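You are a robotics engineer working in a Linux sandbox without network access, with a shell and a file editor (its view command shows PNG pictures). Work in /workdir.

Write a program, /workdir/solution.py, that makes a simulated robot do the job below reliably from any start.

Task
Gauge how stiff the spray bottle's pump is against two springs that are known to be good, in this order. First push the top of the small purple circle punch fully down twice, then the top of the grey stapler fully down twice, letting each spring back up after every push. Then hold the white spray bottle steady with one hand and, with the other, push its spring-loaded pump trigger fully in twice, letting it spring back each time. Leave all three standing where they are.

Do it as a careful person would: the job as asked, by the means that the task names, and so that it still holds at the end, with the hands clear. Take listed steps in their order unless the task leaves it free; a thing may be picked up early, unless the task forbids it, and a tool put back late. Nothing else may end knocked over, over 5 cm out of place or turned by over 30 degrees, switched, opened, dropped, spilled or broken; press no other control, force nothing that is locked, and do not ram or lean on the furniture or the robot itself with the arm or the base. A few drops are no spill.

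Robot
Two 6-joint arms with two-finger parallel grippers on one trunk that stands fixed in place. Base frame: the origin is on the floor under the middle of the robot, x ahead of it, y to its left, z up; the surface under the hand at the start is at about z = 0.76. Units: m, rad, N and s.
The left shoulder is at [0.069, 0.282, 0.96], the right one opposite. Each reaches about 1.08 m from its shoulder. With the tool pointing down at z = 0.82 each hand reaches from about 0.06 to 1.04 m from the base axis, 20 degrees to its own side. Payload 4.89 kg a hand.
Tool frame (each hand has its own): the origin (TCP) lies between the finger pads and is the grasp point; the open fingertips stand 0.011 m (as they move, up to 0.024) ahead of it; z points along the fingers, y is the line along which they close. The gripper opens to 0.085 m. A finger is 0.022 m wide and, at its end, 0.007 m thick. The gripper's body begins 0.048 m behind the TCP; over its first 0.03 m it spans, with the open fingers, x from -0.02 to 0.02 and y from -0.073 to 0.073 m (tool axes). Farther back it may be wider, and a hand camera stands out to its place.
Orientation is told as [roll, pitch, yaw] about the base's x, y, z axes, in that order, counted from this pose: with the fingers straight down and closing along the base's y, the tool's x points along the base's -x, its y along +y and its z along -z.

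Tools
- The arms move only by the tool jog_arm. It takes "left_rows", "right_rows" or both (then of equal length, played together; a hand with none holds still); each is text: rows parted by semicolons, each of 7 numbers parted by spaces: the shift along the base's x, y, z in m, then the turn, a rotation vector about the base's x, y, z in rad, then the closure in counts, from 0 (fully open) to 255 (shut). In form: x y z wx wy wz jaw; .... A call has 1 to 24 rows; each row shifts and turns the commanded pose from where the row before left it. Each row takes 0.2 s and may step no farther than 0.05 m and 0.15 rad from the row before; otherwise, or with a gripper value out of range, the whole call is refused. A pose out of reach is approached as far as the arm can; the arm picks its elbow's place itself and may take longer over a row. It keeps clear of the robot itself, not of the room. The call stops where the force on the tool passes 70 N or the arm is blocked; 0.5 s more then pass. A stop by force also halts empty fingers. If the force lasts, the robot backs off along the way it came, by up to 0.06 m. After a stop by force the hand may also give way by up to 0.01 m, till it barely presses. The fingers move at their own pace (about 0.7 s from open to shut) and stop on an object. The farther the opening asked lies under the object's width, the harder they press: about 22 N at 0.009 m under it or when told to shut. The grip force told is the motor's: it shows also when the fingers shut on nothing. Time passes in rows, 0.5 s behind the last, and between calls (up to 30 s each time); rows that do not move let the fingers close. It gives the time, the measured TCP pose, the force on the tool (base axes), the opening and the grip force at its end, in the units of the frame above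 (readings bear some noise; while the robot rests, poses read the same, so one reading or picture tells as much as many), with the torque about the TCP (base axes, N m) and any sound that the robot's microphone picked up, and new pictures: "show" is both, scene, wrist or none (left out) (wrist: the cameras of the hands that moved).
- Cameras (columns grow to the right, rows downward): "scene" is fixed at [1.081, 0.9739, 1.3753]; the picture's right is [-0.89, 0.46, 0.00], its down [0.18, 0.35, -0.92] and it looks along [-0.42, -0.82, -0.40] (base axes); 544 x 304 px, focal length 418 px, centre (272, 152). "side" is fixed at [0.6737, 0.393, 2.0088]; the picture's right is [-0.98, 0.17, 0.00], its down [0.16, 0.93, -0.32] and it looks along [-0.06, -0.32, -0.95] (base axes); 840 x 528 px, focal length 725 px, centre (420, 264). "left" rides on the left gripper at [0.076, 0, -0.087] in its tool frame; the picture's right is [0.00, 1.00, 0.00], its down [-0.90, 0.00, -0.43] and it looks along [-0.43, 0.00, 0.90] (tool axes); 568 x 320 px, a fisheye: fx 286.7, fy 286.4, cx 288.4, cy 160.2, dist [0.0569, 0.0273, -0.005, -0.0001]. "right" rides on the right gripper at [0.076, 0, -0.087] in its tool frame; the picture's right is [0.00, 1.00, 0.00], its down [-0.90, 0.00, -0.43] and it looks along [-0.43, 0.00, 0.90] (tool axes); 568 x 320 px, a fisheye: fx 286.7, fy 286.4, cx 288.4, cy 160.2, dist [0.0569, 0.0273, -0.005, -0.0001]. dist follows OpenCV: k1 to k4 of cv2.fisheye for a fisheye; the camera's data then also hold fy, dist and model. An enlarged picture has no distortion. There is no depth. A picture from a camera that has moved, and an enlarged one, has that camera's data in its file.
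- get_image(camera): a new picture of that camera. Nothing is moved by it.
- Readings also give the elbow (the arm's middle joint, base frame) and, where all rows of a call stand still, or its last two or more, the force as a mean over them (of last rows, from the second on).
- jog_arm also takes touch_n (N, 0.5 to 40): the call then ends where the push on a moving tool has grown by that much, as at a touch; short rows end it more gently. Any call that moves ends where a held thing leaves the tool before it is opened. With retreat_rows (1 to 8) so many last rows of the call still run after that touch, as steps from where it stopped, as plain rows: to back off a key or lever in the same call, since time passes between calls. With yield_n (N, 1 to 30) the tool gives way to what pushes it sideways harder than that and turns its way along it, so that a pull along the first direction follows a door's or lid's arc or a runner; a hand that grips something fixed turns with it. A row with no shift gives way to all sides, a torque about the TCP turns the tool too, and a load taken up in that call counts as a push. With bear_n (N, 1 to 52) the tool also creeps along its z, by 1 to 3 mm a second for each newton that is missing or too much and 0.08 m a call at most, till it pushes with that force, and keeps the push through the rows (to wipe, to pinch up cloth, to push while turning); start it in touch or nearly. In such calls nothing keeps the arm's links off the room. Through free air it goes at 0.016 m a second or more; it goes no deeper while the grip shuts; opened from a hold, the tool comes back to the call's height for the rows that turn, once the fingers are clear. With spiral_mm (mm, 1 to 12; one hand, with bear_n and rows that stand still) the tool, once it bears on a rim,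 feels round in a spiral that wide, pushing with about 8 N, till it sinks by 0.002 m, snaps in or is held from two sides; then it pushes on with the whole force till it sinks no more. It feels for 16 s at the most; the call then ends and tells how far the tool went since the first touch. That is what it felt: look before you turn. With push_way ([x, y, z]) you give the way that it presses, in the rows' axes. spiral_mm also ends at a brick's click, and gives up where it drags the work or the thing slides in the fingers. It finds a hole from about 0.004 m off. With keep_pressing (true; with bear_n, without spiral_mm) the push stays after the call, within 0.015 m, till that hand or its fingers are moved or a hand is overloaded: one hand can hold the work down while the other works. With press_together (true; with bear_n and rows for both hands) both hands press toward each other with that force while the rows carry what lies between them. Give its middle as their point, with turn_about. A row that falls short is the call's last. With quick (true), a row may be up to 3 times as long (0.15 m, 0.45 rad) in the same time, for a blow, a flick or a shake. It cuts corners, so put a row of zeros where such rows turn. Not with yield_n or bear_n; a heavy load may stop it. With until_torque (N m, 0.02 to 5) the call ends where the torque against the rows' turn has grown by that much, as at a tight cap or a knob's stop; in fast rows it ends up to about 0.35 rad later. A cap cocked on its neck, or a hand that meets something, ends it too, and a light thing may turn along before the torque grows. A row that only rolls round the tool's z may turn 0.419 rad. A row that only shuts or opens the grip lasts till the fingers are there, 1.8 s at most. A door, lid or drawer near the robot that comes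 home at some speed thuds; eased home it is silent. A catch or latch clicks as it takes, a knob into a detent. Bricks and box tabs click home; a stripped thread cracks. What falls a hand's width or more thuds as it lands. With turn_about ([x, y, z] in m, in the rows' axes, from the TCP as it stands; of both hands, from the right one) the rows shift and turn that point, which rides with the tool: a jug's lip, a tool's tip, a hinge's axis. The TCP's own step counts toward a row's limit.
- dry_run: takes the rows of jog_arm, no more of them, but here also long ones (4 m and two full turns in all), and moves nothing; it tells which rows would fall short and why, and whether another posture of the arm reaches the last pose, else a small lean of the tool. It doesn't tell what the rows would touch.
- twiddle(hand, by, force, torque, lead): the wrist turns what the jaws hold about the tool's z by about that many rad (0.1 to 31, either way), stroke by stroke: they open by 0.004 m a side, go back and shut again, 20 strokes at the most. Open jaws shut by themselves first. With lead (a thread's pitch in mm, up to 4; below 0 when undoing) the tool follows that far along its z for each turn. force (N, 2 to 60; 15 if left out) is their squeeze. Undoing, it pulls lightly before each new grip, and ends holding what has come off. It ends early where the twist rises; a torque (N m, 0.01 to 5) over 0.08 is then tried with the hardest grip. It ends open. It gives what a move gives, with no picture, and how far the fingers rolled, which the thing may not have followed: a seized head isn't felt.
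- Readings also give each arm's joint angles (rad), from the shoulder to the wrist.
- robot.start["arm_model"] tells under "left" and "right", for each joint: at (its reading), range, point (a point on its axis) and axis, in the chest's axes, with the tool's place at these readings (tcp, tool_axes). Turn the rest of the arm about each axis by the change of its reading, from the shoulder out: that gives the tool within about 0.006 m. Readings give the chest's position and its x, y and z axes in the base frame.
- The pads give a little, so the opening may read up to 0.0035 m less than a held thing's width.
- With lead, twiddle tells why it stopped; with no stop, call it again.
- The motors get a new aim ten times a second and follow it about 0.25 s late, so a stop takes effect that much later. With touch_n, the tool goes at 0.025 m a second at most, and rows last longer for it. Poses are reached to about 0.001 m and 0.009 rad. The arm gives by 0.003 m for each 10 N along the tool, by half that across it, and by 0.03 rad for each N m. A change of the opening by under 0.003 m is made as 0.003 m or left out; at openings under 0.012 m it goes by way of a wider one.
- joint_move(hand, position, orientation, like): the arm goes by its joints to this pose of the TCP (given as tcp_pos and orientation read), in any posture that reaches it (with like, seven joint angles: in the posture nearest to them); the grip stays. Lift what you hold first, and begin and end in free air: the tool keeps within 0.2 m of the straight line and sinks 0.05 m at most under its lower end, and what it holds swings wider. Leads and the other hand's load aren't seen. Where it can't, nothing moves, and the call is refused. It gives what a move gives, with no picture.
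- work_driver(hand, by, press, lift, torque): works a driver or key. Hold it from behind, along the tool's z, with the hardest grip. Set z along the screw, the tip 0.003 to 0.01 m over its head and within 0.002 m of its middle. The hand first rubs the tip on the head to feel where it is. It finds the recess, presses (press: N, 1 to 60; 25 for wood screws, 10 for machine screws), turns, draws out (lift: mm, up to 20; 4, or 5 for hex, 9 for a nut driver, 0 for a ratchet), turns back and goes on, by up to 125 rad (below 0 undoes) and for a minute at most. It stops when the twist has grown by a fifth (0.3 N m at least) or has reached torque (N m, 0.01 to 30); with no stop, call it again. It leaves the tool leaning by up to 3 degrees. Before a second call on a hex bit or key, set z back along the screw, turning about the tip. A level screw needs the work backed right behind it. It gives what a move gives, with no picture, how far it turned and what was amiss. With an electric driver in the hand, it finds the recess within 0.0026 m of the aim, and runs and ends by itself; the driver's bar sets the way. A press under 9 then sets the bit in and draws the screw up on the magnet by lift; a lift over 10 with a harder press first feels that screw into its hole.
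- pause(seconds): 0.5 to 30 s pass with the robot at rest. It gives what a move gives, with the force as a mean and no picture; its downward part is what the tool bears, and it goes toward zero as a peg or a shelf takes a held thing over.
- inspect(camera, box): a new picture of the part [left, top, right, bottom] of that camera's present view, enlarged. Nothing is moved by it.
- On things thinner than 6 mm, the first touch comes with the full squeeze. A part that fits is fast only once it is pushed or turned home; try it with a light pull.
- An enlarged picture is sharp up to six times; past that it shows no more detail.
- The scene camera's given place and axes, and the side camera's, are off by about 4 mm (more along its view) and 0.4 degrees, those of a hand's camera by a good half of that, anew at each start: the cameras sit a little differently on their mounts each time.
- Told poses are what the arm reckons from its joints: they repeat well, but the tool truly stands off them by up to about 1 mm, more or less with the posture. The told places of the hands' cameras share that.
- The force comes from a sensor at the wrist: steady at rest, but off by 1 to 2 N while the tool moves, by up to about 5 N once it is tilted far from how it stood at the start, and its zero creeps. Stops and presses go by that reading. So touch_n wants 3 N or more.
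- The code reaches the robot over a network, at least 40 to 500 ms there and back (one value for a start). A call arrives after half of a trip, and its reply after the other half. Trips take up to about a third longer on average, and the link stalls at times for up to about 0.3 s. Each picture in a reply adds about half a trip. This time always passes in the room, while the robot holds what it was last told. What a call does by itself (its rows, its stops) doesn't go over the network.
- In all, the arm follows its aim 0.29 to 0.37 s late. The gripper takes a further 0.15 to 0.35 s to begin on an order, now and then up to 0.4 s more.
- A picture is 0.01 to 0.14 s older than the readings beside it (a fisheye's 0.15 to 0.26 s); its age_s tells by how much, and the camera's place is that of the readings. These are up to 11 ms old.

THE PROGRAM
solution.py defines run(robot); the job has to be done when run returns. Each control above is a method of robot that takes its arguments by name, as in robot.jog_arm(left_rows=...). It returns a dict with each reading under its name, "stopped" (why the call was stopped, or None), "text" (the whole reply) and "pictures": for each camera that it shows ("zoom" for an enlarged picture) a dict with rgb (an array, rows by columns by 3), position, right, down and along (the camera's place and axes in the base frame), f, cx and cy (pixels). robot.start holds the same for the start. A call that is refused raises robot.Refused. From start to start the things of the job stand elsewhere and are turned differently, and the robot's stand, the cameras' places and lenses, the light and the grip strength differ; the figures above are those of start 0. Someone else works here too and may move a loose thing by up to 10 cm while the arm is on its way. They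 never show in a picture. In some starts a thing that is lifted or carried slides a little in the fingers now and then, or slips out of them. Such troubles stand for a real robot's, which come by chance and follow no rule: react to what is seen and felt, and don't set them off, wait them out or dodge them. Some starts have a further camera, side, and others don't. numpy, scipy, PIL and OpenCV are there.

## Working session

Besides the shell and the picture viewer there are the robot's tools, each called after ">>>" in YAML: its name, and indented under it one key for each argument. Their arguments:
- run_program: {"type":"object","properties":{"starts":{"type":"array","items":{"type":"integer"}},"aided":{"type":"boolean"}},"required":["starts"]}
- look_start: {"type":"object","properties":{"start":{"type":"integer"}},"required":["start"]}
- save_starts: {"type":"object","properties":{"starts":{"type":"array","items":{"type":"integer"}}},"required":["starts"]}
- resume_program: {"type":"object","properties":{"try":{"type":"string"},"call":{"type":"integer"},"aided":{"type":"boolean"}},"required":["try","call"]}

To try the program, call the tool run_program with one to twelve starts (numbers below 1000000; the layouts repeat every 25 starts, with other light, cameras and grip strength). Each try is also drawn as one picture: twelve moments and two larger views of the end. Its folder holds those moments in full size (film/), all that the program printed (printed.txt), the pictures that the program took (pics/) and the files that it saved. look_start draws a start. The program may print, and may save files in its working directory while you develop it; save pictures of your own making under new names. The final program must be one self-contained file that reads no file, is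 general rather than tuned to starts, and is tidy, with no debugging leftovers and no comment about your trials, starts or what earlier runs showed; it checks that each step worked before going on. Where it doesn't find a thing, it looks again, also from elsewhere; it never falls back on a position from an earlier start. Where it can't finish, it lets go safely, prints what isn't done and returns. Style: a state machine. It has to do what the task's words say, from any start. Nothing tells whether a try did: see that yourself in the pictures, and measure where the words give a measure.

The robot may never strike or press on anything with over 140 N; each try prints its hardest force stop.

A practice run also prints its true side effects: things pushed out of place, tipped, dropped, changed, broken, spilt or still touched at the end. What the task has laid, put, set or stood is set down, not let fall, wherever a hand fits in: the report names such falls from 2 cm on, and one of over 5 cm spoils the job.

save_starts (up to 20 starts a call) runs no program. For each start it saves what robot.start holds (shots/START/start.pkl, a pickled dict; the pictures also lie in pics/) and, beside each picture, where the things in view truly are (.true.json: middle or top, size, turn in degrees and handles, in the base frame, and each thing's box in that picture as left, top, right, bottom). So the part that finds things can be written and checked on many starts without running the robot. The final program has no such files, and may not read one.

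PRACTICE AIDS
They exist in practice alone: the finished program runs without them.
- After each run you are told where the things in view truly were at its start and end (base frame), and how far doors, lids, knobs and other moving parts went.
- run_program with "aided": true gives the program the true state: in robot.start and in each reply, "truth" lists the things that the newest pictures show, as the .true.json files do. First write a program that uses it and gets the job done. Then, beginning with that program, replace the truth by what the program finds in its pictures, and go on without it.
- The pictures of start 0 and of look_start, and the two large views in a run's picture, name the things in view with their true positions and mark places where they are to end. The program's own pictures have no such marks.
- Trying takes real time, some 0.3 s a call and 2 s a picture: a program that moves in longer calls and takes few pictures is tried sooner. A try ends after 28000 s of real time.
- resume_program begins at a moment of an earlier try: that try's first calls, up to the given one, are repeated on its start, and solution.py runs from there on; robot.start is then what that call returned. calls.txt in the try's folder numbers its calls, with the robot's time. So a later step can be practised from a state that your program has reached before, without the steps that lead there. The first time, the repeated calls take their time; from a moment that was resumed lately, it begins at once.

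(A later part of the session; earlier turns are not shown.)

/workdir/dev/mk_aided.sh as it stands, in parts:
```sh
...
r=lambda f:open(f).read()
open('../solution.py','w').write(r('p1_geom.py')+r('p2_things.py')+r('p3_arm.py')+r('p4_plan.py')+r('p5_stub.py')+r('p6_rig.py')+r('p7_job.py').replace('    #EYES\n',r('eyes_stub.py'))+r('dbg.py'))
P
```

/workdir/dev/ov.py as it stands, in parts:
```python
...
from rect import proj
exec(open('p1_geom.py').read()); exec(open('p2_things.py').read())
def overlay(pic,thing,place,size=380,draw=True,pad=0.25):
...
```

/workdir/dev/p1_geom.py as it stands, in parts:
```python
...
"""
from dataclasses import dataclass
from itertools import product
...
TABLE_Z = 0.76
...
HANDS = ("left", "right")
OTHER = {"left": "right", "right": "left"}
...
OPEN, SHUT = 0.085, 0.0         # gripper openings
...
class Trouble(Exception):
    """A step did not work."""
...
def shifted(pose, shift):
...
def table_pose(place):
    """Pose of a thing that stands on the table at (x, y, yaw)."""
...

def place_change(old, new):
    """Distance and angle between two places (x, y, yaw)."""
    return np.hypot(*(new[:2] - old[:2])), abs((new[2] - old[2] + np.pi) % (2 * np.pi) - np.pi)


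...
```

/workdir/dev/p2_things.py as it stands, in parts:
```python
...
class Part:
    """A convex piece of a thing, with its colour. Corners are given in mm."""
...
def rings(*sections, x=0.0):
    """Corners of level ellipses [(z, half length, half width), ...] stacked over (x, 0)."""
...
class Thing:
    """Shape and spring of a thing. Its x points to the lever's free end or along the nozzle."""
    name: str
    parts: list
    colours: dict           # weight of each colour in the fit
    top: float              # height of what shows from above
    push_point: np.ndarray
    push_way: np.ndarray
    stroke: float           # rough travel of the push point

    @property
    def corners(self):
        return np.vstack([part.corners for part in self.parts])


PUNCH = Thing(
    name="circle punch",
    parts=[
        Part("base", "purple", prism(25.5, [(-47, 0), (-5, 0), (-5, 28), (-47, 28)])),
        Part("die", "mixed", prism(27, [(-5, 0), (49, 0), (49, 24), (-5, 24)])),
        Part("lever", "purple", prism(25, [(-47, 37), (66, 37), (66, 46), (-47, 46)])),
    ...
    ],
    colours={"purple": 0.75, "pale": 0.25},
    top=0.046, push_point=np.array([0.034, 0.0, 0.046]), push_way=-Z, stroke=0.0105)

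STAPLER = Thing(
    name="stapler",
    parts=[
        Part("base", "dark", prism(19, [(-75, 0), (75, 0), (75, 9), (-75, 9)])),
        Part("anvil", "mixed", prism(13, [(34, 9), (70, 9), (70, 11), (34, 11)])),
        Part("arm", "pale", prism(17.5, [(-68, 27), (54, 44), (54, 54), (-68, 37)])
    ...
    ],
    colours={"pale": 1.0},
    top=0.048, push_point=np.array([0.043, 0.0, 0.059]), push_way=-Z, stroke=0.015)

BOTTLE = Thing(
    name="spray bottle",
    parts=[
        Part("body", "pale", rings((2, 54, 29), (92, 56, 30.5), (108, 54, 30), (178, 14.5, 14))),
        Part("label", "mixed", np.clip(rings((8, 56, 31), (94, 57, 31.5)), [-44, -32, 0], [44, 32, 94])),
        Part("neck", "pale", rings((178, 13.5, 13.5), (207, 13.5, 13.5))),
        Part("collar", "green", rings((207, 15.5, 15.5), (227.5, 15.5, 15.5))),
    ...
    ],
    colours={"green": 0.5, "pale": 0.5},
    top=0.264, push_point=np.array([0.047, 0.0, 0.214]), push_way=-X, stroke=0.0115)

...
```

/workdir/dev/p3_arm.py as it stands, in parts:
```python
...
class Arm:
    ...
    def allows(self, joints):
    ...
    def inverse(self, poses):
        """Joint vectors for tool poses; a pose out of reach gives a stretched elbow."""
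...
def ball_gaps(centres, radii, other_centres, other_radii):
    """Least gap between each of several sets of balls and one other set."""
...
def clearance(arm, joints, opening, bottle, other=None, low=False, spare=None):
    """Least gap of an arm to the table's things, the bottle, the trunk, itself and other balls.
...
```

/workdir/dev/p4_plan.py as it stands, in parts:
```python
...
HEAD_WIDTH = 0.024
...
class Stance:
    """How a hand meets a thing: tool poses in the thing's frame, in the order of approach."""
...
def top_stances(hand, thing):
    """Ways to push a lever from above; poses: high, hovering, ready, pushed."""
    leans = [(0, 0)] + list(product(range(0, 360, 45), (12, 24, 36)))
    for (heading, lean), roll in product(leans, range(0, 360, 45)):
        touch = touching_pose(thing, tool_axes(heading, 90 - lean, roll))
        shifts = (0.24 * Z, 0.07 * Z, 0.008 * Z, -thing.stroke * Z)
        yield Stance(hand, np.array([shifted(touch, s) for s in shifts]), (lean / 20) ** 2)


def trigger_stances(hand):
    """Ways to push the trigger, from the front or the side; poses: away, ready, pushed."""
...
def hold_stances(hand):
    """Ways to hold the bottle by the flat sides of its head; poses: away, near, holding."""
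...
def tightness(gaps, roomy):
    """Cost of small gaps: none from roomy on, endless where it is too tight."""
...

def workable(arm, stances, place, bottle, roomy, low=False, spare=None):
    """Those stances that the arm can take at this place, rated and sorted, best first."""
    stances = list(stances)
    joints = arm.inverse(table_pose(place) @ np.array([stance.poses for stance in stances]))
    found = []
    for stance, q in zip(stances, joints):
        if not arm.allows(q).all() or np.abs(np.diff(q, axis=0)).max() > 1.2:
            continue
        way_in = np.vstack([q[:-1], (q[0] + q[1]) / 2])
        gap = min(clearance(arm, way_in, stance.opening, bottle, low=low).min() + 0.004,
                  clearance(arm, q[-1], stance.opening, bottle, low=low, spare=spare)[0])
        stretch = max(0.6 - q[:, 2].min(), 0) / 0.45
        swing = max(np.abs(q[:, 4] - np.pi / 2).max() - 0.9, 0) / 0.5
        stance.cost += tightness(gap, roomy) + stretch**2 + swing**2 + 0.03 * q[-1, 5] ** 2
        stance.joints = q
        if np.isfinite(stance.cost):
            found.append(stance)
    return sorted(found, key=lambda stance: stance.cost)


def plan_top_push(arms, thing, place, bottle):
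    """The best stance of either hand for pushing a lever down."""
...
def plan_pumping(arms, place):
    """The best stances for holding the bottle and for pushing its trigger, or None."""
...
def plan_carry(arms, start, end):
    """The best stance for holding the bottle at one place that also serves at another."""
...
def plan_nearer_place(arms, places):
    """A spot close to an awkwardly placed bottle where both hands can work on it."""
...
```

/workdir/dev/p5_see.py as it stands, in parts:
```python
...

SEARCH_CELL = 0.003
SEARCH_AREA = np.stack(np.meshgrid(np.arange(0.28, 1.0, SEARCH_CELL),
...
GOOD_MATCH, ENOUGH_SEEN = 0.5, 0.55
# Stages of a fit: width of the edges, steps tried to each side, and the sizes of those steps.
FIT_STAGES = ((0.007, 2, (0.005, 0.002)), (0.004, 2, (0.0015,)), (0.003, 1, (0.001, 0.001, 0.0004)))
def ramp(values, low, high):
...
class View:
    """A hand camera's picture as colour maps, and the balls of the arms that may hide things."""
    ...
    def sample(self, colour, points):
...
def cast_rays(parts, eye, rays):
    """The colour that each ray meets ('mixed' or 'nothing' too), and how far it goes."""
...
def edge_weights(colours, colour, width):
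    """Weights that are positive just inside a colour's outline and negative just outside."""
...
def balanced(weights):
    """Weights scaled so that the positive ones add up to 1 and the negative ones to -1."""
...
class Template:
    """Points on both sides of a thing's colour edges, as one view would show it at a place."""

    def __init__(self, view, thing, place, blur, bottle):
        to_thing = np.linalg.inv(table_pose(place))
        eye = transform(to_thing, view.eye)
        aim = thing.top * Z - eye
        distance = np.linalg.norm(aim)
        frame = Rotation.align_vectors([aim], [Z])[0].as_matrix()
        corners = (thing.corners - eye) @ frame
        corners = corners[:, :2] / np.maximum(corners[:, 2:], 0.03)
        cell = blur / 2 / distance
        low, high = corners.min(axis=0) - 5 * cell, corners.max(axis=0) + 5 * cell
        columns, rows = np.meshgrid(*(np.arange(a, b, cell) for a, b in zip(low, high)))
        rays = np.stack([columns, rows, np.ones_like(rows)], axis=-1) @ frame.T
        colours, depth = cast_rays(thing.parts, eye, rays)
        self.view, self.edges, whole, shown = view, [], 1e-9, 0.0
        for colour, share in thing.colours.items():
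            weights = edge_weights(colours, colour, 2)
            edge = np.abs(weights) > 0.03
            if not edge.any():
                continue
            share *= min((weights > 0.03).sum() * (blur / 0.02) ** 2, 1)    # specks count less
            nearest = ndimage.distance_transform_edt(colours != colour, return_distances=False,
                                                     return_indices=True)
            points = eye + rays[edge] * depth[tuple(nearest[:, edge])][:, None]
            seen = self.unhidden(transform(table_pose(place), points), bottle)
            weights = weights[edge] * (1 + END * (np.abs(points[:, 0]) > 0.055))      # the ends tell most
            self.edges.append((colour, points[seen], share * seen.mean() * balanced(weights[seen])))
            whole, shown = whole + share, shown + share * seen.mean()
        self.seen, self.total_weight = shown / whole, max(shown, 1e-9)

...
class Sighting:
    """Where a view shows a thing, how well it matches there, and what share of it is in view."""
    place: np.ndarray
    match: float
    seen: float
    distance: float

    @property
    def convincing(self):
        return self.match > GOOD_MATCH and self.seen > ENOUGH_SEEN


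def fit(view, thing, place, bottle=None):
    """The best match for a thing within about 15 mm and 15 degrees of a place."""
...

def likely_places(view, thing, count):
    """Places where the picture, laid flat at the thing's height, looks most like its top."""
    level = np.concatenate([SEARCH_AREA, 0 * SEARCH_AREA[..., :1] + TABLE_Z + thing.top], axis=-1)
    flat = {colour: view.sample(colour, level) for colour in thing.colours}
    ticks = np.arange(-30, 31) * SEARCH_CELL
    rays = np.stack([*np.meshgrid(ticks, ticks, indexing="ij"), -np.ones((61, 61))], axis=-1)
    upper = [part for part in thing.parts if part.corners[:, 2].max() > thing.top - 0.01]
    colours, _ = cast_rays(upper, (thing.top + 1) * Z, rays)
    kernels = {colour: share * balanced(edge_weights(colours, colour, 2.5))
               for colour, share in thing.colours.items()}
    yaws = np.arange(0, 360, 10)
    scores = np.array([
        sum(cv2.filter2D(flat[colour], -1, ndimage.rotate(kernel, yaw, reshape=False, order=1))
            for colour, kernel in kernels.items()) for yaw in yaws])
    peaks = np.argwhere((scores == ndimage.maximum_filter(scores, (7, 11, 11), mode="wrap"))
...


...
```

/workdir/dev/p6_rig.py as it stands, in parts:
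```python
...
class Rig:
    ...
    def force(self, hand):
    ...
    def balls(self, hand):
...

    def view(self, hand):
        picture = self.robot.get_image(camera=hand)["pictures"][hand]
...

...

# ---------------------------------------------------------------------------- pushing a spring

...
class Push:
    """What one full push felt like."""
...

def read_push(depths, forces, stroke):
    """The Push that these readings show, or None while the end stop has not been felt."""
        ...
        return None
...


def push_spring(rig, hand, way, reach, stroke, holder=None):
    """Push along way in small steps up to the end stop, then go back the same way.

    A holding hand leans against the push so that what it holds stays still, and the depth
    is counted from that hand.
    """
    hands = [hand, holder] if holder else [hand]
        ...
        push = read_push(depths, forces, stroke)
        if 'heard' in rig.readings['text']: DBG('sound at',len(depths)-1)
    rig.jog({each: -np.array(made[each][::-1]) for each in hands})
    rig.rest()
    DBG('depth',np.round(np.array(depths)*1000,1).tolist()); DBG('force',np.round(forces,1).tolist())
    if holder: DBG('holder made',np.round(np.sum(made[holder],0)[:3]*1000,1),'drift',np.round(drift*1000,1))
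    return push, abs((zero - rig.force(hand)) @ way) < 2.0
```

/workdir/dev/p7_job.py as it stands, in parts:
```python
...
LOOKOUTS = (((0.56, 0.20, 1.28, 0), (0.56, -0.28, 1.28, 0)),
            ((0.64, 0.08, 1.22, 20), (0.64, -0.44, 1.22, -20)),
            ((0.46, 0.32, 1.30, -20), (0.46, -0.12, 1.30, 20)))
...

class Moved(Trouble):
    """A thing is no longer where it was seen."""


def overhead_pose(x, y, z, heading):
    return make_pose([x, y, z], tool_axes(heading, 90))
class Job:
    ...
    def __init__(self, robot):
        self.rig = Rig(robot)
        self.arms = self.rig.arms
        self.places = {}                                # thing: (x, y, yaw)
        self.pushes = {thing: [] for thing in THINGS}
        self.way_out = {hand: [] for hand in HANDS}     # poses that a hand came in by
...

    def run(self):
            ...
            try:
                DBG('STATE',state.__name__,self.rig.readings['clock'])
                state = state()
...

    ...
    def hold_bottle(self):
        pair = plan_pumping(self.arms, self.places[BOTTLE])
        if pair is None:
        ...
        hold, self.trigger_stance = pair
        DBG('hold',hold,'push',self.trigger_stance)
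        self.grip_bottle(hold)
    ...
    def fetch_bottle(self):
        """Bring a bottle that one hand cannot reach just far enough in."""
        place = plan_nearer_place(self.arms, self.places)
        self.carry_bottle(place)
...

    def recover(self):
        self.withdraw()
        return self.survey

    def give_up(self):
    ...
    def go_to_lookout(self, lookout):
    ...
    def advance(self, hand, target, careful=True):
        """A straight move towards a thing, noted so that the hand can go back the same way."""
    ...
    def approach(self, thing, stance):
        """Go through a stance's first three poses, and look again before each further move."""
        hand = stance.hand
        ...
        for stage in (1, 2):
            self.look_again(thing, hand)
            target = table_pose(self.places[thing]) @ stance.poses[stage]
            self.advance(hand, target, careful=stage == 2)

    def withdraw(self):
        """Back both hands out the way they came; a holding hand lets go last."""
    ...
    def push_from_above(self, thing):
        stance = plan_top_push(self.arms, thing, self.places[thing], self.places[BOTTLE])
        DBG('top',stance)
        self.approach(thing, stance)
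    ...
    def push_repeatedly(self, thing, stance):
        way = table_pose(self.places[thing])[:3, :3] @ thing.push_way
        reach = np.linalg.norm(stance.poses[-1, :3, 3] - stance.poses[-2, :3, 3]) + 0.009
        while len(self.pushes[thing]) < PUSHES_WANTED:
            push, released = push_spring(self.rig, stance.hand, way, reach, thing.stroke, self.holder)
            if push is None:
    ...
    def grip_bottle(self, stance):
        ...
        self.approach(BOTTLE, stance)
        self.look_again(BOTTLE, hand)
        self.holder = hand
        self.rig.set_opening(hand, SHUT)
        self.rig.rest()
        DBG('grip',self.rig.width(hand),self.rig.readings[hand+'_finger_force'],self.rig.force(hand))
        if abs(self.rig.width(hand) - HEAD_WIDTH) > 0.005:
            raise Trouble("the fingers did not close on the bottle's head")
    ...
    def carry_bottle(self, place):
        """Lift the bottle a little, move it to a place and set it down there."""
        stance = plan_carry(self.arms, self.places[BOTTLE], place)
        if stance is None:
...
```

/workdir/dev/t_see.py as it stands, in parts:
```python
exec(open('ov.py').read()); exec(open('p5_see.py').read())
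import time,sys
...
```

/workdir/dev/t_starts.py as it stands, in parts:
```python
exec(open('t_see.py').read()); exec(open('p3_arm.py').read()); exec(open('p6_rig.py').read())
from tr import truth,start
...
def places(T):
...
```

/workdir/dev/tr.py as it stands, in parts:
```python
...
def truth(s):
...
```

```bash
cd /workdir/dev; python3 - <<'E'
from tr import truth
T=truth(0)
for n in T:
    if any(w in n for w in ('spray','trigger','punch','stapler')): print(T[n])
E
cp -r /workdir/dev /workdir/dev_bak1
python3 - <<'E'
s=open('p2_things.py').read()
s=s.replace('''    top: float              # height of what shows from above
''','''    good_match: float       # a weaker match with a picture is not believed
    top: float              # height of what shows from above
''').replace('''    stroke: float           # rough travel of the push point
''','''    stroke: float           # rough travel of the push point
    least_force: float      # a smaller force is not taken for its spring
''')
s=s.replace('''    colours={"purple": 0.75, "pale": 0.25},
    top=0.046, push_point=np.array([0.034, 0.0, 0.046]), push_way=-Z, stroke=0.0105)''','''    colours={"purple": 0.75, "pale": 0.25}, good_match=0.52, top=0.046,
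    push_point=np.array([0.034, 0.0, 0.046]), push_way=-Z, stroke=0.0105, least_force=3.0)''')
s=s.replace('''    colours={"pale": 1.0},
    top=0.048, push_point=np.array([0.043, 0.0, 0.059]), push_way=-Z, stroke=0.015)''','''    colours={"pale": 1.0}, good_match=0.62, top=0.048,
    push_point=np.array([0.043, 0.0, 0.059]), push_way=-Z, stroke=0.015, least_force=1.5)''')
s=s.replace('''    colours={"green": 0.5, "pale": 0.5},
    top=0.264, push_point=np.array([0.047, 0.0, 0.214]), push_way=-X, stroke=0.0115)''','''    colours={"green": 0.5, "pale": 0.5}, good_match=0.48, top=0.264,
    push_point=np.array([0.047, 0.0, 0.214]), push_way=-X, stroke=0.0115, least_force=3.0)''')
s=s.replace('''        Part("label", "mixed", np.clip(rings((8, 56, 31), (94, 57, 31.5)), [-44, -32, 0], [44, 32, 94])),
''','''        Part("label", "mixed", np.clip(rings((8, 56, 31), (94, 57, 31.5)), -44, [44, 44, 94])),
''')
open('p2_things.py','w').write(s)

s=open('p5_see.py').read()
a=s.index('SEARCH_CELL ='); b=s.index('# Stages of a fit')
s=s[:a]+'''TABLE_AREA = ((0.28, -0.80), (1.00, 0.65))      # opposite corners of where things are sought
ENOUGH_SEEN = 0.55
'''+s[b:]
s=s.replace("weights = weights[edge] * (1 + END * (np.abs(points[:, 0]) > 0.055))      # the ends tell most","weights = weights[edge] * np.where(np.abs(points[:, 0]) > 0.055, 4, 1)  # ends tell most")
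s=s.replace('''
    @property
    def convincing(self):
        return self.match > GOOD_MATCH and self.seen > ENOUGH_SEEN
''','')
a=s.index('def likely_places')
s=s[:a]+'''def likely_places(view, thing, area, count, cell=0.003):
    """Places where the picture, laid flat at the thing's height, looks most like its top."""
    x, y = np.meshgrid(*(np.arange(low, high, cell) for low, high in zip(*area)), indexing="ij")
    level = np.stack([x, y, np.full_like(x, TABLE_Z + thing.top)], axis=-1)
    flat = {colour: view.sample(colour, level) for colour in thing.colours}
    ticks = np.arange(-30, 31) * cell
    rays = np.stack([*np.meshgrid(ticks, ticks, indexing="ij"), -np.ones((61, 61))], axis=-1)
    upper = [part for part in thing.parts if part.corners[:, 2].max() > thing.top - 0.01]
    colours, _ = cast_rays(upper, (thing.top + 1) * Z, rays)
    kernels = {colour: share * balanced(edge_weights(colours, colour, 2.5))
               for colour, share in thing.colours.items()}
    yaws = np.arange(0, 360, 10)
    scores = np.array([
        sum(cv2.filter2D(flat[colour], -1, ndimage.rotate(kernel, yaw, reshape=False, order=1))
            for colour, kernel in kernels.items()) for yaw in yaws])
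    highest = ndimage.maximum_filter(scores, (7, 11, 11), mode=("wrap", "nearest", "nearest"))
    peaks = np.argwhere((scores == highest) & (scores > 0.25))
    peaks = peaks[np.argsort(-scores[tuple(peaks.T)])[:count]]
    return [np.array([x[i, j], y[i, j], np.radians(yaws[k])]) for k, i, j in peaks]


def search(views, thing, bottle, last=None):
    """The place where the views together show a thing best, or None.

    The bottle's place tells what it hides. With last, only the region round that place is
    searched, and the thing is taken to face the same way unless it clearly doesn't.
    """
    def convincing(sighting):
        return sighting.match > thing.good_match and sighting.seen > ENOUGH_SEEN

    best_rank, best = 0.0, None
    for view in views:
        if last is None:
            seeds = likely_places(view, thing, TABLE_AREA, 10)
        else:
            seeds = [last] + likely_places(view, thing, (last[:2] - 0.17, last[:2] + 0.17), 4)
        for seed in seeds:
            first = fit(view, thing, seed, bottle)
            if not convincing(first):
                continue
            sightings = [first if other is view else fit(other, thing, first.place, bottle)
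                         for other in views]
            weights = ramp(np.array([sighting.seen for sighting in sightings]), 0.3, 1.0)
            total = weights @ [sighting.match for sighting in sightings]
            rank = total / (weights.sum() + 0.2)        # two views count for more than one
            if last is not None and place_change(last, first.place)[1] < 1.0:
                rank += 0.1
            LOG.append((total / weights.sum(), sightings, rank))  #DBG
            if rank > best_rank and total / weights.sum() > thing.good_match - 0.08:
                nearest = min(filter(convincing, sightings), key=lambda sighting: sighting.distance)
                best_rank, best = rank, nearest.place
    return best


LOG = []  #DBG
'''
open('p5_see.py','w').write(s)

s=open('p4_plan.py').read()
a=s.index('def workable(')
s=s[:a]+'''class Planner:
    """Chooses stances. The higher its variety, the more it strays from its first choice."""

    def __init__(self, arms, rng):
        self.arms, self.rng = arms, rng
        self.variety = 0.0

    def workable(self, stances, place, bottle, roomy, low=False, spare=None):
        """Those of one hand's stances that it can take at this place, rated, best first."""
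        stances = list(stances)
        arm = self.arms[stances[0].hand]
        joints = arm.inverse(table_pose(place) @ np.array([stance.poses for stance in stances]))
        found = []
        for stance, q in zip(stances, joints):
            if not arm.allows(q).all() or np.abs(np.diff(q, axis=0)).max() > 1.2:
                continue
            way_in = np.vstack([q[:-1], (q[0] + q[1]) / 2])
            gap = min(clearance(arm, way_in, stance.opening, bottle, low=low).min() + 0.004,
                      clearance(arm, q[-1], stance.opening, bottle, low=low, spare=spare)[0])
            stretch = max(0.6 - q[:, 2].min(), 0) / 0.45
            swing = max(np.abs(q[:, 4] - np.pi / 2).max() - 0.9, 0) / 0.5
            cost = (stance.cost + tightness(gap, roomy) + stretch**2 + swing**2
                    + 0.03 * q[-1, 5] ** 2 + self.variety * self.rng.random())
            if np.isfinite(cost):
                found.append(replace(stance, cost=cost, joints=q))
        return sorted(found, key=lambda stance: stance.cost)

    def top_push(self, thing, place, bottle):
        """The best stance of either hand for pushing a lever down."""
        stances = [stance for hand in HANDS for stance in
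                   self.workable(top_stances(hand, thing), place, bottle, 0.035, low=True)]
        if not stances:
            raise Trouble(f"no hand can get at the {thing.name}")
        return min(stances, key=lambda stance: stance.cost + 0.3 * (stance.hand == "right"))

    def holds(self, hand, place):
        return self.workable(hold_stances(hand), place, place, 0.015)

    def pumping(self, place):
        """The best stances for holding the bottle and for pushing its trigger, or None."""
        best_cost, best = np.inf, None
        for holder, pusher in OTHER.items():
            pushes = self.workable(trigger_stances(pusher), place, place, 0.012, spare="trigger")
            if not pushes:
                continue
            pushes = pushes[:250]
            push_balls = self.arms[pusher].balls(np.vstack([push.joints for push in pushes]), SHUT)
            push_costs = np.array([push.cost for push in pushes])
            for hold in self.holds(holder, place):
                if hold.cost + push_costs[0] >= best_cost:
                    break
                centres, radii = self.arms[holder].balls(hold.joints[-1], HEAD_WIDTH)
                gaps = ball_gaps(*push_balls, centres[0], radii).reshape(len(pushes), -1)
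                costs = hold.cost + push_costs + tightness(gaps.min(axis=1), 0.03)
                if costs.min() < best_cost:
                    best_cost, best = costs.min(), (hold, pushes[costs.argmin()])
        return best

    def carrying(self, start, end):
        """The best stance for holding the bottle at one place that also serves at another."""
        choices = [(there.cost, hold) for hand in HANDS for hold in self.holds(hand, start)
                   for there in self.workable([hold], end, end, 0.015)
                   if abs(there.joints[-1, 5] - hold.joints[-1, 5]) < 2.6]
        return min(choices, key=lambda choice: choice[0])[1] if choices else None

    def nearer_place(self, places):
        """A spot close to an awkwardly placed bottle where both hands can work on it."""
        start = places[BOTTLE]
        way = places[PUNCH][:2] - start[:2]         # the strip up to the punch is free
        room = max(np.linalg.norm(way) - 0.18, 0)
        far_arm = max((arm.base[:2] - start[:2] for arm in self.arms.values()), key=np.linalg.norm)
        facing = wrapped(np.arctan2(far_arm[1], far_arm[0]) - start[2])
        for size in range(1, 8):
            shift = min(0.03 * size, room) * way / np.linalg.norm(way)
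            place = start + np.r_[shift, np.clip(facing, -0.3 * size, 0.3 * size)]
            pair = self.pumping(place)
            easy = pair and pair[0].cost + pair[1].cost < 2.5 + self.variety
            if easy and self.carrying(start, place):
                return place
        raise Trouble("the hands cannot both get at the spray bottle")


'''
s=s.replace('''        yield Stance(hand, np.array([shifted(touch, s) for s in shifts]), (lean / 20) ** 2)
''','''        cost = (lean / 20) ** 2 + 0.15 * touch[1, 1] ** 2   # best with the fingertips crosswise
        yield Stance(hand, np.array([shifted(touch, s) for s in shifts]), cost)
''')
open('p4_plan.py','w').write(s)

s=open('p1_geom.py').read()
s=s.replace("from dataclasses import dataclass","from dataclasses import dataclass, replace")
s=s.replace('''def place_change(old, new):
    """Distance and angle between two places (x, y, yaw)."""
    return np.hypot(*(new[:2] - old[:2])), abs((new[2] - old[2] + np.pi) % (2 * np.pi) - np.pi)
''','''def wrapped(angle):
    return (angle + np.pi) % (2 * np.pi) - np.pi


def place_change(old, new):
    """Distance and angle between two places (x, y, yaw)."""
    return np.hypot(*(new[:2] - old[:2])), abs(wrapped(new[2] - old[2]))
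''')
open('p1_geom.py','w').write(s)

s=open('p6_rig.py').read()
a=s.index('    def view(self, hand):'); b=s.index('# ---------------------------------------------------------------------------- pushing')
s=s[:a]+'''    def views(self):
        """New pictures from both hands' cameras."""
        centres, radii = (np.concatenate(pair) for pair in zip(*map(self.balls, HANDS)))
        return [View(self.robot.get_image(camera=hand)["pictures"][hand], centres, radii)
                for hand in HANDS]


'''+s[b:]
a=s.index('def read_push'); b=s.index('def push_spring')
s=s[:a]+'''def read_push(thing, depths, forces):
    """The Push that these readings show, or None while the end stop has not been felt.

    The stop shows as a steep rise of the force. So does the start of a preloaded spring,
    which is why a good part of the stroke must already have been made under load.
    """
    depths, forces = np.array(depths), np.array(forces)
    at_stop = np.argmax(depths > depths[-1] - 0.001)
    loaded = np.argmax(depths > depths[-1] - 0.7 * thing.stroke)
    if at_stop - loaded < 2 or forces[-1] - forces[at_stop] < 5.0:
        return None
    spring = slice(loaded, at_stop)
    load = np.median(forces[spring])
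    if load < thing.least_force or forces[loaded + 1] < 0.35 * load:
        return None
    free = np.flatnonzero(forces < 0.3 * load)[-1]
    slope, offset = np.polyfit(depths[spring], forces[spring], 1)
    return Push(depths[-1] - depths[free:free + 2].mean(), offset + slope * depths[-1], slope)


'''+s[b:]
s=s.replace("def push_spring(rig, hand, way, reach, stroke, holder=None):","def push_spring(rig, thing, hand, way, reach, holder=None):").replace("read_push(depths, forces, stroke)","read_push(thing, depths, forces)")
s=s.replace('''        if 'heard' in rig.readings['text']: DBG('sound at',len(depths)-1)
''','').replace('''DBG('force',np.round(forces,1).tolist())
''','''DBG('force',np.round(forces,1).tolist())  #DBG
''').replace("np.round(drift*1000,1))\n","np.round(drift*1000,1))  #DBG\n")
s=s.replace('''    is counted from that hand.
''','''    is counted from that hand. Gives the Push, or None, and whether the fingers came free.
''')
open('p6_rig.py','w').write(s)

s=open('p7_job.py').read()
s=s.replace("        self.arms = self.rig.arms\n","        self.arms = self.rig.arms\n        self.planner = Planner(self.arms, self.rig.rng)\n")
s=s.replace("DBG('STATE',state.__name__,self.rig.readings['clock'])","DBG('STATE',state.__name__,self.rig.readings['clock'])  #DBG")
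s=s.replace("DBG('hold',hold,'push',self.trigger_stance)","DBG('hold',hold,'push',self.trigger_stance)  #DBG").replace("DBG('top',stance)","DBG('top',stance)  #DBG").replace("self.rig.force(hand))\n","self.rig.force(hand))  #DBG\n")
s=s.replace("plan_pumping(self.arms, ","self.planner.pumping(").replace("plan_nearer_place(self.arms, ","self.planner.nearer_place(").replace("plan_top_push(self.arms, ","self.planner.top_push(").replace("plan_carry(self.arms, ","self.planner.carrying(")
s=s.replace('''    def recover(self):
        self.withdraw()
''','''    def recover(self):
        self.planner.variety = 0.25 * (self.setbacks - 1)
        self.withdraw()
''')
s=s.replace('''    #EYES
''','''    def locate(self, views, thing, last=None):
        return search(views, thing, None if thing is BOTTLE else self.places.get(BOTTLE), last)

    def find_things(self):
        """Look from one lookout after another until all three things have been seen."""
        missing = [BOTTLE, PUNCH, STAPLER]
        for turn in range(len(LOOKOUTS)):
            self.go_to_lookout(LOOKOUTS[(self.setbacks // 2 + turn) % len(LOOKOUTS)])
            views = self.rig.views()
            for thing in list(missing):
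                place = self.locate(views, thing)
                SEEN('find', views, thing, place, self)  #DBG
                if place is not None:
                    self.places[thing] = place
                    missing.remove(thing)
            if not missing:
                return
        raise Trouble("not found standing: " + ", ".join(thing.name for thing in missing))

    def look_again(self, target, last_look=False):
        """Make sure that the target and the tall bottle are where they were, and refine that.

        At the last look the hand may hide the target, and nothing is refined any more.
        """
        views = self.rig.views()
        for thing in dict.fromkeys([BOTTLE, target]):
            last = self.places[thing]
            place = self.locate(views, thing, last)
            SEEN('again', views, thing, place, self)  #DBG
            if place is None:
                in_view = any(Template(view, thing, last, 0.007).seen > 0.8 for view in views)
                if in_view or (thing is target and not last_look):
                    raise Trouble(f"the {thing.name} is not where it was")
                continue
            shift, turn = place_change(last, place)
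            moved = shift > (0.012 if last_look and thing is target else 0.018) or turn > 0.15
            if moved or (thing is target and not last_look):
                self.places[thing] = place
            if moved:
                raise Trouble(f"the {thing.name} has been moved")
''')
s=s.replace('''class Moved(Trouble):
    """A thing is no longer where it was seen."""


''','')
s=s.replace('''            self.look_again(thing, hand)
            target = table_pose(self.places[thing]) @ stance.poses[stage]
            self.advance(hand, target, careful=stage == 2)
''','''            self.look_again(thing)
            target = table_pose(self.places[thing]) @ stance.poses[stage]
            self.advance(hand, target, careful=stage == 2)
        self.look_again(thing, last_look=True)
''').replace('''        self.look_again(BOTTLE, hand)
''','').replace('"""Go through a stance\'s first three poses, and look again before each further move."""','"""Go through a stance\'s first three poses, and look again at each of them."""')
s=s.replace("push_spring(self.rig, stance.hand, way, reach, thing.stroke, self.holder)","push_spring(self.rig, thing, stance.hand, way, reach, self.holder)").replace(":3, 3]) + 0.009",":3, 3]) + 0.011")
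open('p7_job.py','w').write(s)
s=open('p5_see.py').read()
s=s.replace("def __init__(self, view, thing, place, blur, bottle):","def __init__(self, view, thing, place, blur, bottle=None):")
open('p5_see.py','w').write(s)
E
cat > dbg.py <<'E'


import pickle
_log=[]
def DBG(*a):
    def f(x):
        if isinstance(x,Stance):
            z=x.poses[-1][:3,2]; return '%s hd%4.0f pit%3.0f q=%s c%.2f'%(x.hand,np.degrees(np.arctan2(z[1],z[0])),np.degrees(-np.arcsin(z[2])),np.round(x.joints[-1],2),x.cost)
        return str(x)
    open('log.txt','a').write(' '.join(map(f,a))+'\n')
_n=[0,None]
def SEEN(tag,views,thing,place,job):
    if views is not _n[1]:
        _n[0]+=1; _n[1]=views
        pickle.dump(dict(tag=tag,views=[dict(picture=v.picture,centres=v.centres+v.eye,radii=v.radii) for v in views],places={t.name:p for t,p in job.places.items()}),open('look%02d.pkl'%_n[0],'wb'))
    L=sorted(LOG,key=lambda l:-l[2]); txt=''
    if L:
        txt=' '.join('%.2f/%.2f'%(s.match,s.seen) for s in L[0][1])+' rank %.2f'%L[0][2]
        p0=max(L[0][1],key=lambda s:s.match).place
        rest=[l for l in L if (lambda c:c[0]>.02 or c[1]>.3)(place_change(p0,max(l[1],key=lambda s:s.match).place))]
        if rest: txt+=' next %.2f'%rest[0][2]
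    DBG('SEE',_n[0],tag,thing.name,None if place is None else '%.4f %.4f %.1f'%(place[0],place[1],np.degrees(wrapped(place[2]))),txt); LOG.clear()
class Spy:
    def __init__(s,r): s.r=r; s.start=r.start; s.Refused=r.Refused
    def __getattr__(s,n):
        def call(**k):
            o=getattr(s.r,n)(**k)
            for line in o['text'].split('\n'):
                if any(w in line for w in ('short','stopped','reach','heard')): DBG('!',n,line[:250])
            return o
        return call
_run=run
def run(robot): _run(Spy(robot))
E
cat > mk.py <<'E'
import sys
r=lambda f:open('/workdir/dev/'+f).read().strip('\n')+'\n'
s='\n\n'.join(r(f) for f in ('p1_geom.py','p2_things.py','p3_arm.py','p4_plan.py','p5_see.py','p6_rig.py','p7_job.py'))
if 'final' in sys.argv:
    import re
    s=''.join(l for l in s.splitlines(True) if '#DBG' not in l); s=re.sub(r'\n{4,}','\n\n\n',s)
else:
    s+=open('/workdir/dev/dbg.py').read()
    for f in sys.argv[1:]: s+=open('/workdir/dev/'+f).read()
open('/workdir/solution.py','w').write(s)
E
python3 mk.py final; python3 -m pyflakes ../solution.py; python3 mk.py; python3 t_wide.py | cut -c1-150
```

```text
{'name': 'punch lever', 'centre': [0.702, 0.0, 0.801], 'moves': 'turns', 'axis': [0.0, -1.0, 0.0], 'pivot': [0.744, 0.0, 0.793], 'now': -0.0, 'shut_open': [0.0, 8.0], 'box': [43, 137, 93, 209]}
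{'name': 'stapler arm', 'centre': [0.705, 0.198, 0.801], 'handles': [[0.705, 0.24, 0.816]], 'moves': 'turns', 'axis': [-1.0, 0.0, 0.0], 'pivot': [0.705, 0.141, 0.784], 'now': -0.0, 'shut_open': [0.0, 9.0], 'box': [143, 169, 248, 202]}
{'name': 'spray bottle', 'centre': [0.732, -0.132, 0.895], 'size': [0.111, 0.058, 0.27], 'yaw': -19.0, 'tilt': 0, 'foot_top_z': [0.76, 1.03], 'box': [-72, 156, 65, 333]}
{'name': 'spray bottle trigger', 'centre': [0.697, -0.12, 0.985], 'handles': [[0.691, -0.118, 0.98]], 'moves': 'turns', 'axis': [-0.33, -0.94, 0.0], 'pivot': [0.701, -0.122, 1.008], 'now': -0.0, 'shut_open': [0.0, 20.0], 'box': [-68, 230, -63, 239]}
{'name': 'stapler', 'centre': [0.705, 0.2, 0.776], 'size': [0.15, 0.038, 0.032], 'yaw': -90.0, 'tilt': 0, 'foot_top_z': [0.76, 0.792], 'box': [150, 158, 255, 183]}
{'name': 'circle punch', 'centre': [0.705, 0.0, 0.775], 'size': [0.054, 0.099, 0.03], 'yaw': -90.0, 'tilt': 0, 'foot_top_z': [0.76, 0.79], 'box': [72, 139, 106, 205]}
rt4 spray b (  2.9   0.8    1.1) 2.1s good 0.75 0.00/0.07 0.75/1.00 | bad None
rt4 circle  (  5.0   1.0   -0.5) 1.8s good 0.76 0.72/1.00 0.79/1.00 | bad None
rt4 stapler (  0.4  -0.3    0.0) 1.1s good 0.78 0.79/1.00 0.78/1.00 | bad 0.71 0.78/1.00 0.63/1.00( -4.4  -0.0  173.9)
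102 spray b ( -0.1   0.1   -2.1) 2.4s good 0.72 0.71/0.43 0.73/1.00 | bad None
102 circle  ( -5.4  -0.6   -0.4) 1.7s good 0.80 0.80/1.00 0.81/1.00 | bad None
102 stapler (  1.5  -8.6   -0.6) 1.0s good 0.81 0.82/1.00 0.79/1.00 | bad 0.71 0.79/1.00 0.64/1.00( -2.6  -8.6  175.5)
112 spray b (  1.6   1.1   -0.6) 2.4s good 0.65 0.72/1.00 0.58/1.00 | bad None
112 circle  (  4.6  -0.1   -0.5) 1.7s good 0.78 0.78/1.00 0.78/1.00 | bad None
112 stapler (  0.5   1.6   -0.4) 1.1s good 0.80 0.78/1.00 0.82/1.00 | bad 0.72 0.73/1.00 0.71/1.00( -4.5   1.1  177.3)
114 spray b ( -2.7   0.8    1.5) 2.3s good 0.60 0.59/1.00 0.62/0.80 | bad None
114 circle  (  4.2   4.0    0.0) 1.6s good 0.79 0.79/1.00 0.79/0.87 | bad None
114 stapler ( -1.6   1.1    0.0) 1.0s good 0.81 0.80/1.00 0.83/1.00 | bad 0.70 0.77/1.00 0.63/1.00( -6.4   1.1  174.8)
119 spray b ( -2.2   0.3   -1.6) 2.2s good 0.69 0.49/0.26 0.69/1.00 | bad None
119 circle  ( -0.4  -1.9   -0.5) 1.8s good 0.78 0.75/1.00 0.81/1.00 | bad None
119 stapler (  2.0   1.4   -0.5) 1.2s good 0.79 0.80/1.00 0.79/1.00 | bad 0.71 0.75/1.00 0.67/1.00( -2.9   1.6  175.3)
121 spray b ( -1.4   2.9   -0.2) 2.4s good 0.77 0.71/1.00 0.83/1.00 | bad None
121 circle  ( -0.0   2.0    0.1) 1.7s good 0.78 0.79/1.00 0.77/0.99 | bad None
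121 stapler ( -2.6  -1.0    0.6) 1.0s good 0.79 0.77/1.00 0.81/1.00 | bad 0.67 0.75/1.00 0.60/1.00( -7.4  -0.6  173.9)
122 spray b ( -0.3   0.6    0.0) 2.3s good 0.80 0.76/1.00 0.83/1.00 | bad None
122 circle  (  0.6   0.4   -0.4) 1.8s good 0.79 0.78/0.98 0.80/0.99 | bad 0.54 0.52/0.71 0.56/0.70( 69.0   0.4  179.9)
122 stapler ( -1.1  -1.0   -0.5) 1.0s good 0.80 0.78/1.00 0.83/1.00 | bad 0.74 0.75/1.00 0.73/1.00( -5.1  -0.6  176.5)
t15 spray b ( -6.2  -1.1   -0.2) 2.3s good 0.74 0.00/0.12 0.74/1.00 | bad None
t15 circle  (  3.0   0.9   -0.4) 1.8s good 0.76 0.72/1.00 0.79/1.00 | bad None
t15 stapler ( -0.6   0.5   -0.1) 1.0s good 0.77 0.75/1.00 0.79/1.00 | bad 0.65 0.66/1.00 0.64/1.00( -6.5   0.6  174.8)
t16 spray b (  2.1  -3.2    0.6) 2.2s good 0.77 0.80/1.00 0.74/1.00 | bad None
t16 circle  ( -1.1   1.4    0.0) 1.6s good 0.76 0.74/1.00 0.78/0.96 | bad None
t16 stapler (  0.0  -3.0   -0.6) 1.0s good 0.79 0.77/1.00 0.81/1.00 | bad 0.72 0.74/1.00 0.69/1.00( -3.1  -3.0  175.8)
python3.13: No module named pyflakes
```

>>> run_program:
  starts: [200,201,203,210]
  aided: false

```text
start 200: the program ran to its end; ended at 313 s after 179 calls; force stops 0; side effects: none; picture: runs/009_start200/film.png
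truly, at the start (base frame, m): punch lever middle [0.702, 0.0, 0.801], turned to -0.0 degrees (shut 0.0, open 8.0); stapler arm middle [0.705, 0.198, 0.801], turned to -0.0 degrees (shut 0.0, open 9.0); spray bottle middle [0.732, -0.132, 0.895], turned -19.0 degrees; spray bottle trigger middle [0.697, -0.12, 0.985], turned to -0.0 degrees (shut 0.0, open 20.0); pulpboard coaster middle [0.835, -0.44, 0.761], turned -88.0 degrees; swing-out ruler middle [0.869, -0.162, 0.773], turned to 0.0 degrees (shut 88.0, open 0.0); stapler middle [0.705, 0.2, 0.776], turned -90.0 degrees; circle punch middle [0.705, 0.0, 0.775], turned -90.0 degrees; rubber stamp middle [0.922, -0.455, 0.773], turned -81.0 degrees; paper offcut middle [0.955, -0.321, 0.76], its own corners [[0.891, -0.316, 0.76], [0.929, -0.38, 0.76], [1.019, -0.326, 0.76], [0.981, -0.262, 0.76]], 100% lying open; folded paper slip middle [0.967, -0.301, 0.769], its own corners [[0.924, -0.282, 0.762], [0.959, -0.348, 0.762], [0.961, -0.347, 0.763], [0.926, -0.281, 0.763]], 52% lying open; folded scrap paper middle [0.963, -0.312, 0.763], its own corners [[0.904, -0.289, 0.76], [0.956, -0.375, 0.76], [0.956, -0.375, 0.761], [0.905, -0.289, 0.761]], 51% lying open; note card middle [0.832, -0.585, 0.76], its own corners [[0.797, -0.52, 0.76], [0.79, -0.647, 0.76], [0.867, -0.651, 0.76], [0.873, -0.524, 0.76]], 100% lying open; rubber stamp middle [0.907, -0.538, 0.773], turned -111.0 degrees
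truly, at the end (base frame, m): punch lever middle [0.703, -0.001, 0.801], turned to -0.0 degrees (shut 0.0, open 8.0); stapler arm middle [0.705, 0.197, 0.801], turned to -0.0 degrees (shut 0.0, open 9.0); spray bottle middle [0.733, -0.13, 0.895], turned -20.0 degrees; spray bottle trigger middle [0.699, -0.118, 0.985], turned to -0.0 degrees (shut 0.0, open 20.0)
truly, parts that move: punch lever turns from 0 (shut) to 8 (open) degrees: -0 at the start, -0 to 8.5 on the way, -0 at the end; stapler arm turns from 0 (shut) to 9 (open) degrees: -0 at the start, -0 to 9 on the way, -0 at the end; spray bottle trigger turns from 0 (shut) to 20 (open) degrees: -0 at the start, -0 to 20 on the way, -0 at the end; swing-out ruler turns from 88 (shut) to 0 (open) degrees: 0 at the start, 0 to 0 on the way, 0 at the end; clear guide rail turns from 0 (shut) to 92 (open) degrees: 91 at the start, 91 to 91 on the way, 91 at the end; punch ram slides from 0 (shut) to 11 (open) mm: -0 at the start, -0 to -0 on the way, -0 at the end
circle punch: 2 full pushes of 10 mm, 16.7 N when fully in, 1.14 N/mm
stapler: 2 full pushes of 15 mm, 4.9 N when fully in, 0.20 N/mm
spray bottle: 2 full pushes of 11 mm, 11.4 N when fully in, 0.41 N/mm

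start 201: the program ran to its end; ended at 288 s after 173 calls; force stops 0; side effects: none; picture: runs/009_start201/film.png
truly, at the start (base frame, m): punch lever middle [0.602, 0.0, 0.801], turned to -0.0 degrees (shut 0.0, open 8.0); stapler arm middle [0.605, 0.198, 0.801], turned to -0.0 degrees (shut 0.0, open 9.0); spray bottle middle [0.508, -0.195, 0.895], turned -47.0 degrees; spray bottle trigger middle [0.483, -0.168, 0.985], turned to -0.0 degrees (shut 0.0, open 20.0); stapler middle [0.605, 0.2, 0.776], turned -90.0 degrees; bone folder middle [0.793, 0.272, 0.763], turned -4.0 degrees; orange box blank middle [0.815, 0.385, 0.76], its own corners [[0.71, 0.451, 0.761], [0.704, 0.33, 0.761], [0.92, 0.319, 0.761], [0.926, 0.439, 0.761]], 100% lying open; clear guide rail middle [0.917, 0.148, 0.813], turned to 91.0 degrees (shut 0.0, open 92.0); circle punch middle [0.605, 0.0, 0.775], turned -90.0 degrees; swing-out ruler middle [0.769, -0.162, 0.773], turned to 0.0 degrees (shut 88.0, open 0.0); scored card base middle [0.81, 0.545, 0.76], its own corners [[0.7, 0.611, 0.761], [0.705, 0.471, 0.761], [0.92, 0.479, 0.761], [0.916, 0.618, 0.761]], 100% lying open; glue stick cap middle [0.99, 0.47, 0.839], turned -70.0 degrees
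truly, at the end (base frame, m): punch lever middle [0.603, -0.001, 0.801], turned to -0.0 degrees (shut 0.0, open 8.0); stapler arm middle [0.605, 0.197, 0.801], turned to -0.0 degrees (shut 0.0, open 9.0); spray bottle middle [0.509, -0.196, 0.895], turned -46.0 degrees; spray bottle trigger middle [0.484, -0.17, 0.985], turned to -0.0 degrees (shut 0.0, open 20.0)
truly, parts that move: punch lever turns from 0 (shut) to 8 (open) degrees: -0 at the start, -0 to 8.5 on the way, -0 at the end; stapler arm turns from 0 (shut) to 9 (open) degrees: -0 at the start, -0 to 9 on the way, -0 at the end; spray bottle trigger turns from 0 (shut) to 20 (open) degrees: -0 at the start, -0 to 20 on the way, -0 at the end; clear guide rail turns from 0 (shut) to 92 (open) degrees: 91 at the start, 91 to 91 on the way, 91 at the end; swing-out ruler turns from 88 (shut) to 0 (open) degrees: 0 at the start, 0 to 0 on the way, 0 at the end; punch ram slides from 0 (shut) to 11 (open) mm: -0 at the start, -0 to -0 on the way, -0 at the end
circle punch: 2 full pushes of 11 mm, 15.0 N when fully in, 0.82 N/mm
stapler: 2 full pushes of 16 mm, 5.7 N when fully in, 0.27 N/mm
spray bottle: 2 full pushes of 11 mm, 11.6 N when fully in, 0.44 N/mm

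start 203: the program ran to its end; ended at 287 s after 179 calls; force stops 0; side effects: none; picture: runs/009_start203/film.png
truly, at the start (base frame, m): punch lever middle [0.652, 0.0, 0.801], turned to -0.0 degrees (shut 0.0, open 8.0); stapler arm middle [0.655, 0.198, 0.801], turned to -0.0 degrees (shut 0.0, open 9.0); spray bottle middle [0.679, -0.265, 0.895], turned -106.0 degrees; spray bottle trigger middle [0.689, -0.23, 0.985], turned to -0.0 degrees (shut 0.0, open 20.0); swing-out ruler middle [0.819, -0.162, 0.773], turned to 0.0 degrees (shut 88.0, open 0.0); pulpboard coaster middle [0.785, -0.44, 0.761], turned -88.0 degrees; stapler middle [0.655, 0.2, 0.776], turned -90.0 degrees; circle punch middle [0.655, 0.0, 0.775], turned -90.0 degrees; paper offcut middle [0.905, -0.321, 0.76], its own corners [[0.841, -0.316, 0.76], [0.879, -0.38, 0.76], [0.969, -0.326, 0.76], [0.931, -0.262, 0.76]], 100% lying open; folded paper slip middle [0.917, -0.301, 0.769], its own corners [[0.874, -0.282, 0.762], [0.909, -0.348, 0.762], [0.911, -0.347, 0.763], [0.876, -0.281, 0.763]], 52% lying open; folded scrap paper middle [0.913, -0.312, 0.763], its own corners [[0.854, -0.289, 0.76], [0.906, -0.375, 0.76], [0.906, -0.375, 0.761], [0.855, -0.289, 0.761]], 51% lying open; rubber stamp middle [0.872, -0.455, 0.773], turned -81.0 degrees; rubber stamp middle [0.857, -0.538, 0.773], turned -111.0 degrees; note card middle [0.782, -0.585, 0.76], its own corners [[0.747, -0.52, 0.76], [0.74, -0.647, 0.76], [0.817, -0.651, 0.76], [0.823, -0.524, 0.76]], 100% lying open; bone folder middle [0.843, 0.272, 0.763], turned -4.0 degrees
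truly, at the end (base frame, m): punch lever middle [0.653, 0.0, 0.801], turned to -0.0 degrees (shut 0.0, open 8.0); stapler arm middle [0.655, 0.197, 0.801], turned to -0.0 degrees (shut 0.0, open 9.0); spray bottle middle [0.679, -0.269, 0.895], turned -106.0 degrees; spray bottle trigger middle [0.688, -0.234, 0.985], turned to -0.0 degrees (shut 0.0, open 20.0)
truly, parts that move: punch lever turns from 0 (shut) to 8 (open) degrees: -0 at the start, -0 to 8.5 on the way, -0 at the end; stapler arm turns from 0 (shut) to 9 (open) degrees: -0 at the start, -0 to 9 on the way, -0 at the end; spray bottle trigger turns from 0 (shut) to 20 (open) degrees: -0 at the start, -0 to 20 on the way, -0 at the end; swing-out ruler turns from 88 (shut) to 0 (open) degrees: 0 at the start, 0 to 0 on the way, 0 at the end; clear guide rail turns from 0 (shut) to 92 (open) degrees: 91 at the start, 91 to 91 on the way, 91 at the end; punch ram slides from 0 (shut) to 11 (open) mm: -0 at the start, -0 to -0 on the way, -0 at the end; orange ink pad lid turns from 0 (shut) to 150 (open) degrees: -0 at the start, -0 to -0 on the way, -0 at the end
circle punch: 2 full pushes of 11 mm, 15.6 N when fully in, 1.03 N/mm
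stapler: 2 full pushes of 17 mm, 5.0 N when fully in, 0.19 N/mm
spray bottle: 2 full pushes of 12 mm, 10.8 N when fully in, 0.44 N/mm

start 210: the program ran to its end; ended at 337 s after 185 calls; force stops 0; side effects: none; picture: runs/009_start210/film.png
truly, at the start (base frame, m): punch lever middle [0.702, 0.0, 0.801], turned to -0.0 degrees (shut 0.0, open 8.0); stapler arm middle [0.705, 0.198, 0.801], turned to -0.0 degrees (shut 0.0, open 9.0); spray bottle middle [0.612, -0.125, 0.895], turned -92.0 degrees; spray bottle trigger middle [0.613, -0.088, 0.985], turned to -0.0 degrees (shut 0.0, open 20.0); stapler middle [0.705, 0.2, 0.776], turned -90.0 degrees; bone folder middle [0.893, 0.272, 0.763], turned -4.0 degrees; circle punch middle [0.705, 0.0, 0.775], turned -90.0 degrees; orange box blank middle [0.915, 0.385, 0.76], its own corners [[0.81, 0.451, 0.761], [0.804, 0.33, 0.761], [1.02, 0.319, 0.761], [1.026, 0.439, 0.761]], 100% lying open; swing-out ruler middle [0.869, -0.162, 0.773], turned to 0.0 degrees (shut 88.0, open 0.0)
truly, at the end (base frame, m): punch lever middle [0.703, 0.0, 0.801], turned to -0.0 degrees (shut 0.0, open 8.0); stapler arm middle [0.706, 0.196, 0.801], turned to -0.0 degrees (shut 0.0, open 9.0); spray bottle middle [0.614, -0.125, 0.895], turned -92.0 degrees; spray bottle trigger middle [0.615, -0.088, 0.985], turned to -0.0 degrees (shut 0.0, open 20.0)
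truly, parts that move: punch lever turns from 0 (shut) to 8 (open) degrees: -0 at the start, -0 to 8.5 on the way, -0 at the end; stapler arm turns from 0 (shut) to 9 (open) degrees: -0 at the start, -0 to 9 on the way, -0 at the end; spray bottle trigger turns from 0 (shut) to 20 (open) degrees: -0 at the start, -0 to 20 on the way, -0 at the end; swing-out ruler turns from 88 (shut) to 0 (open) degrees: 0 at the start, 0 to 0 on the way, 0 at the end; clear guide rail turns from 0 (shut) to 92 (open) degrees: 91 at the start, 91 to 91 on the way, 91 at the end; punch ram slides from 0 (shut) to 11 (open) mm: -0 at the start, -0 to -0 on the way, -0 at the end
circle punch: 2 full pushes of 12 mm, 15.0 N when fully in, 0.74 N/mm
stapler: 2 full pushes of 15 mm, 5.3 N when fully in, 0.26 N/mm
spray bottle: 2 full pushes of 12 mm, 11.0 N when fully in, 0.38 N/mm
```

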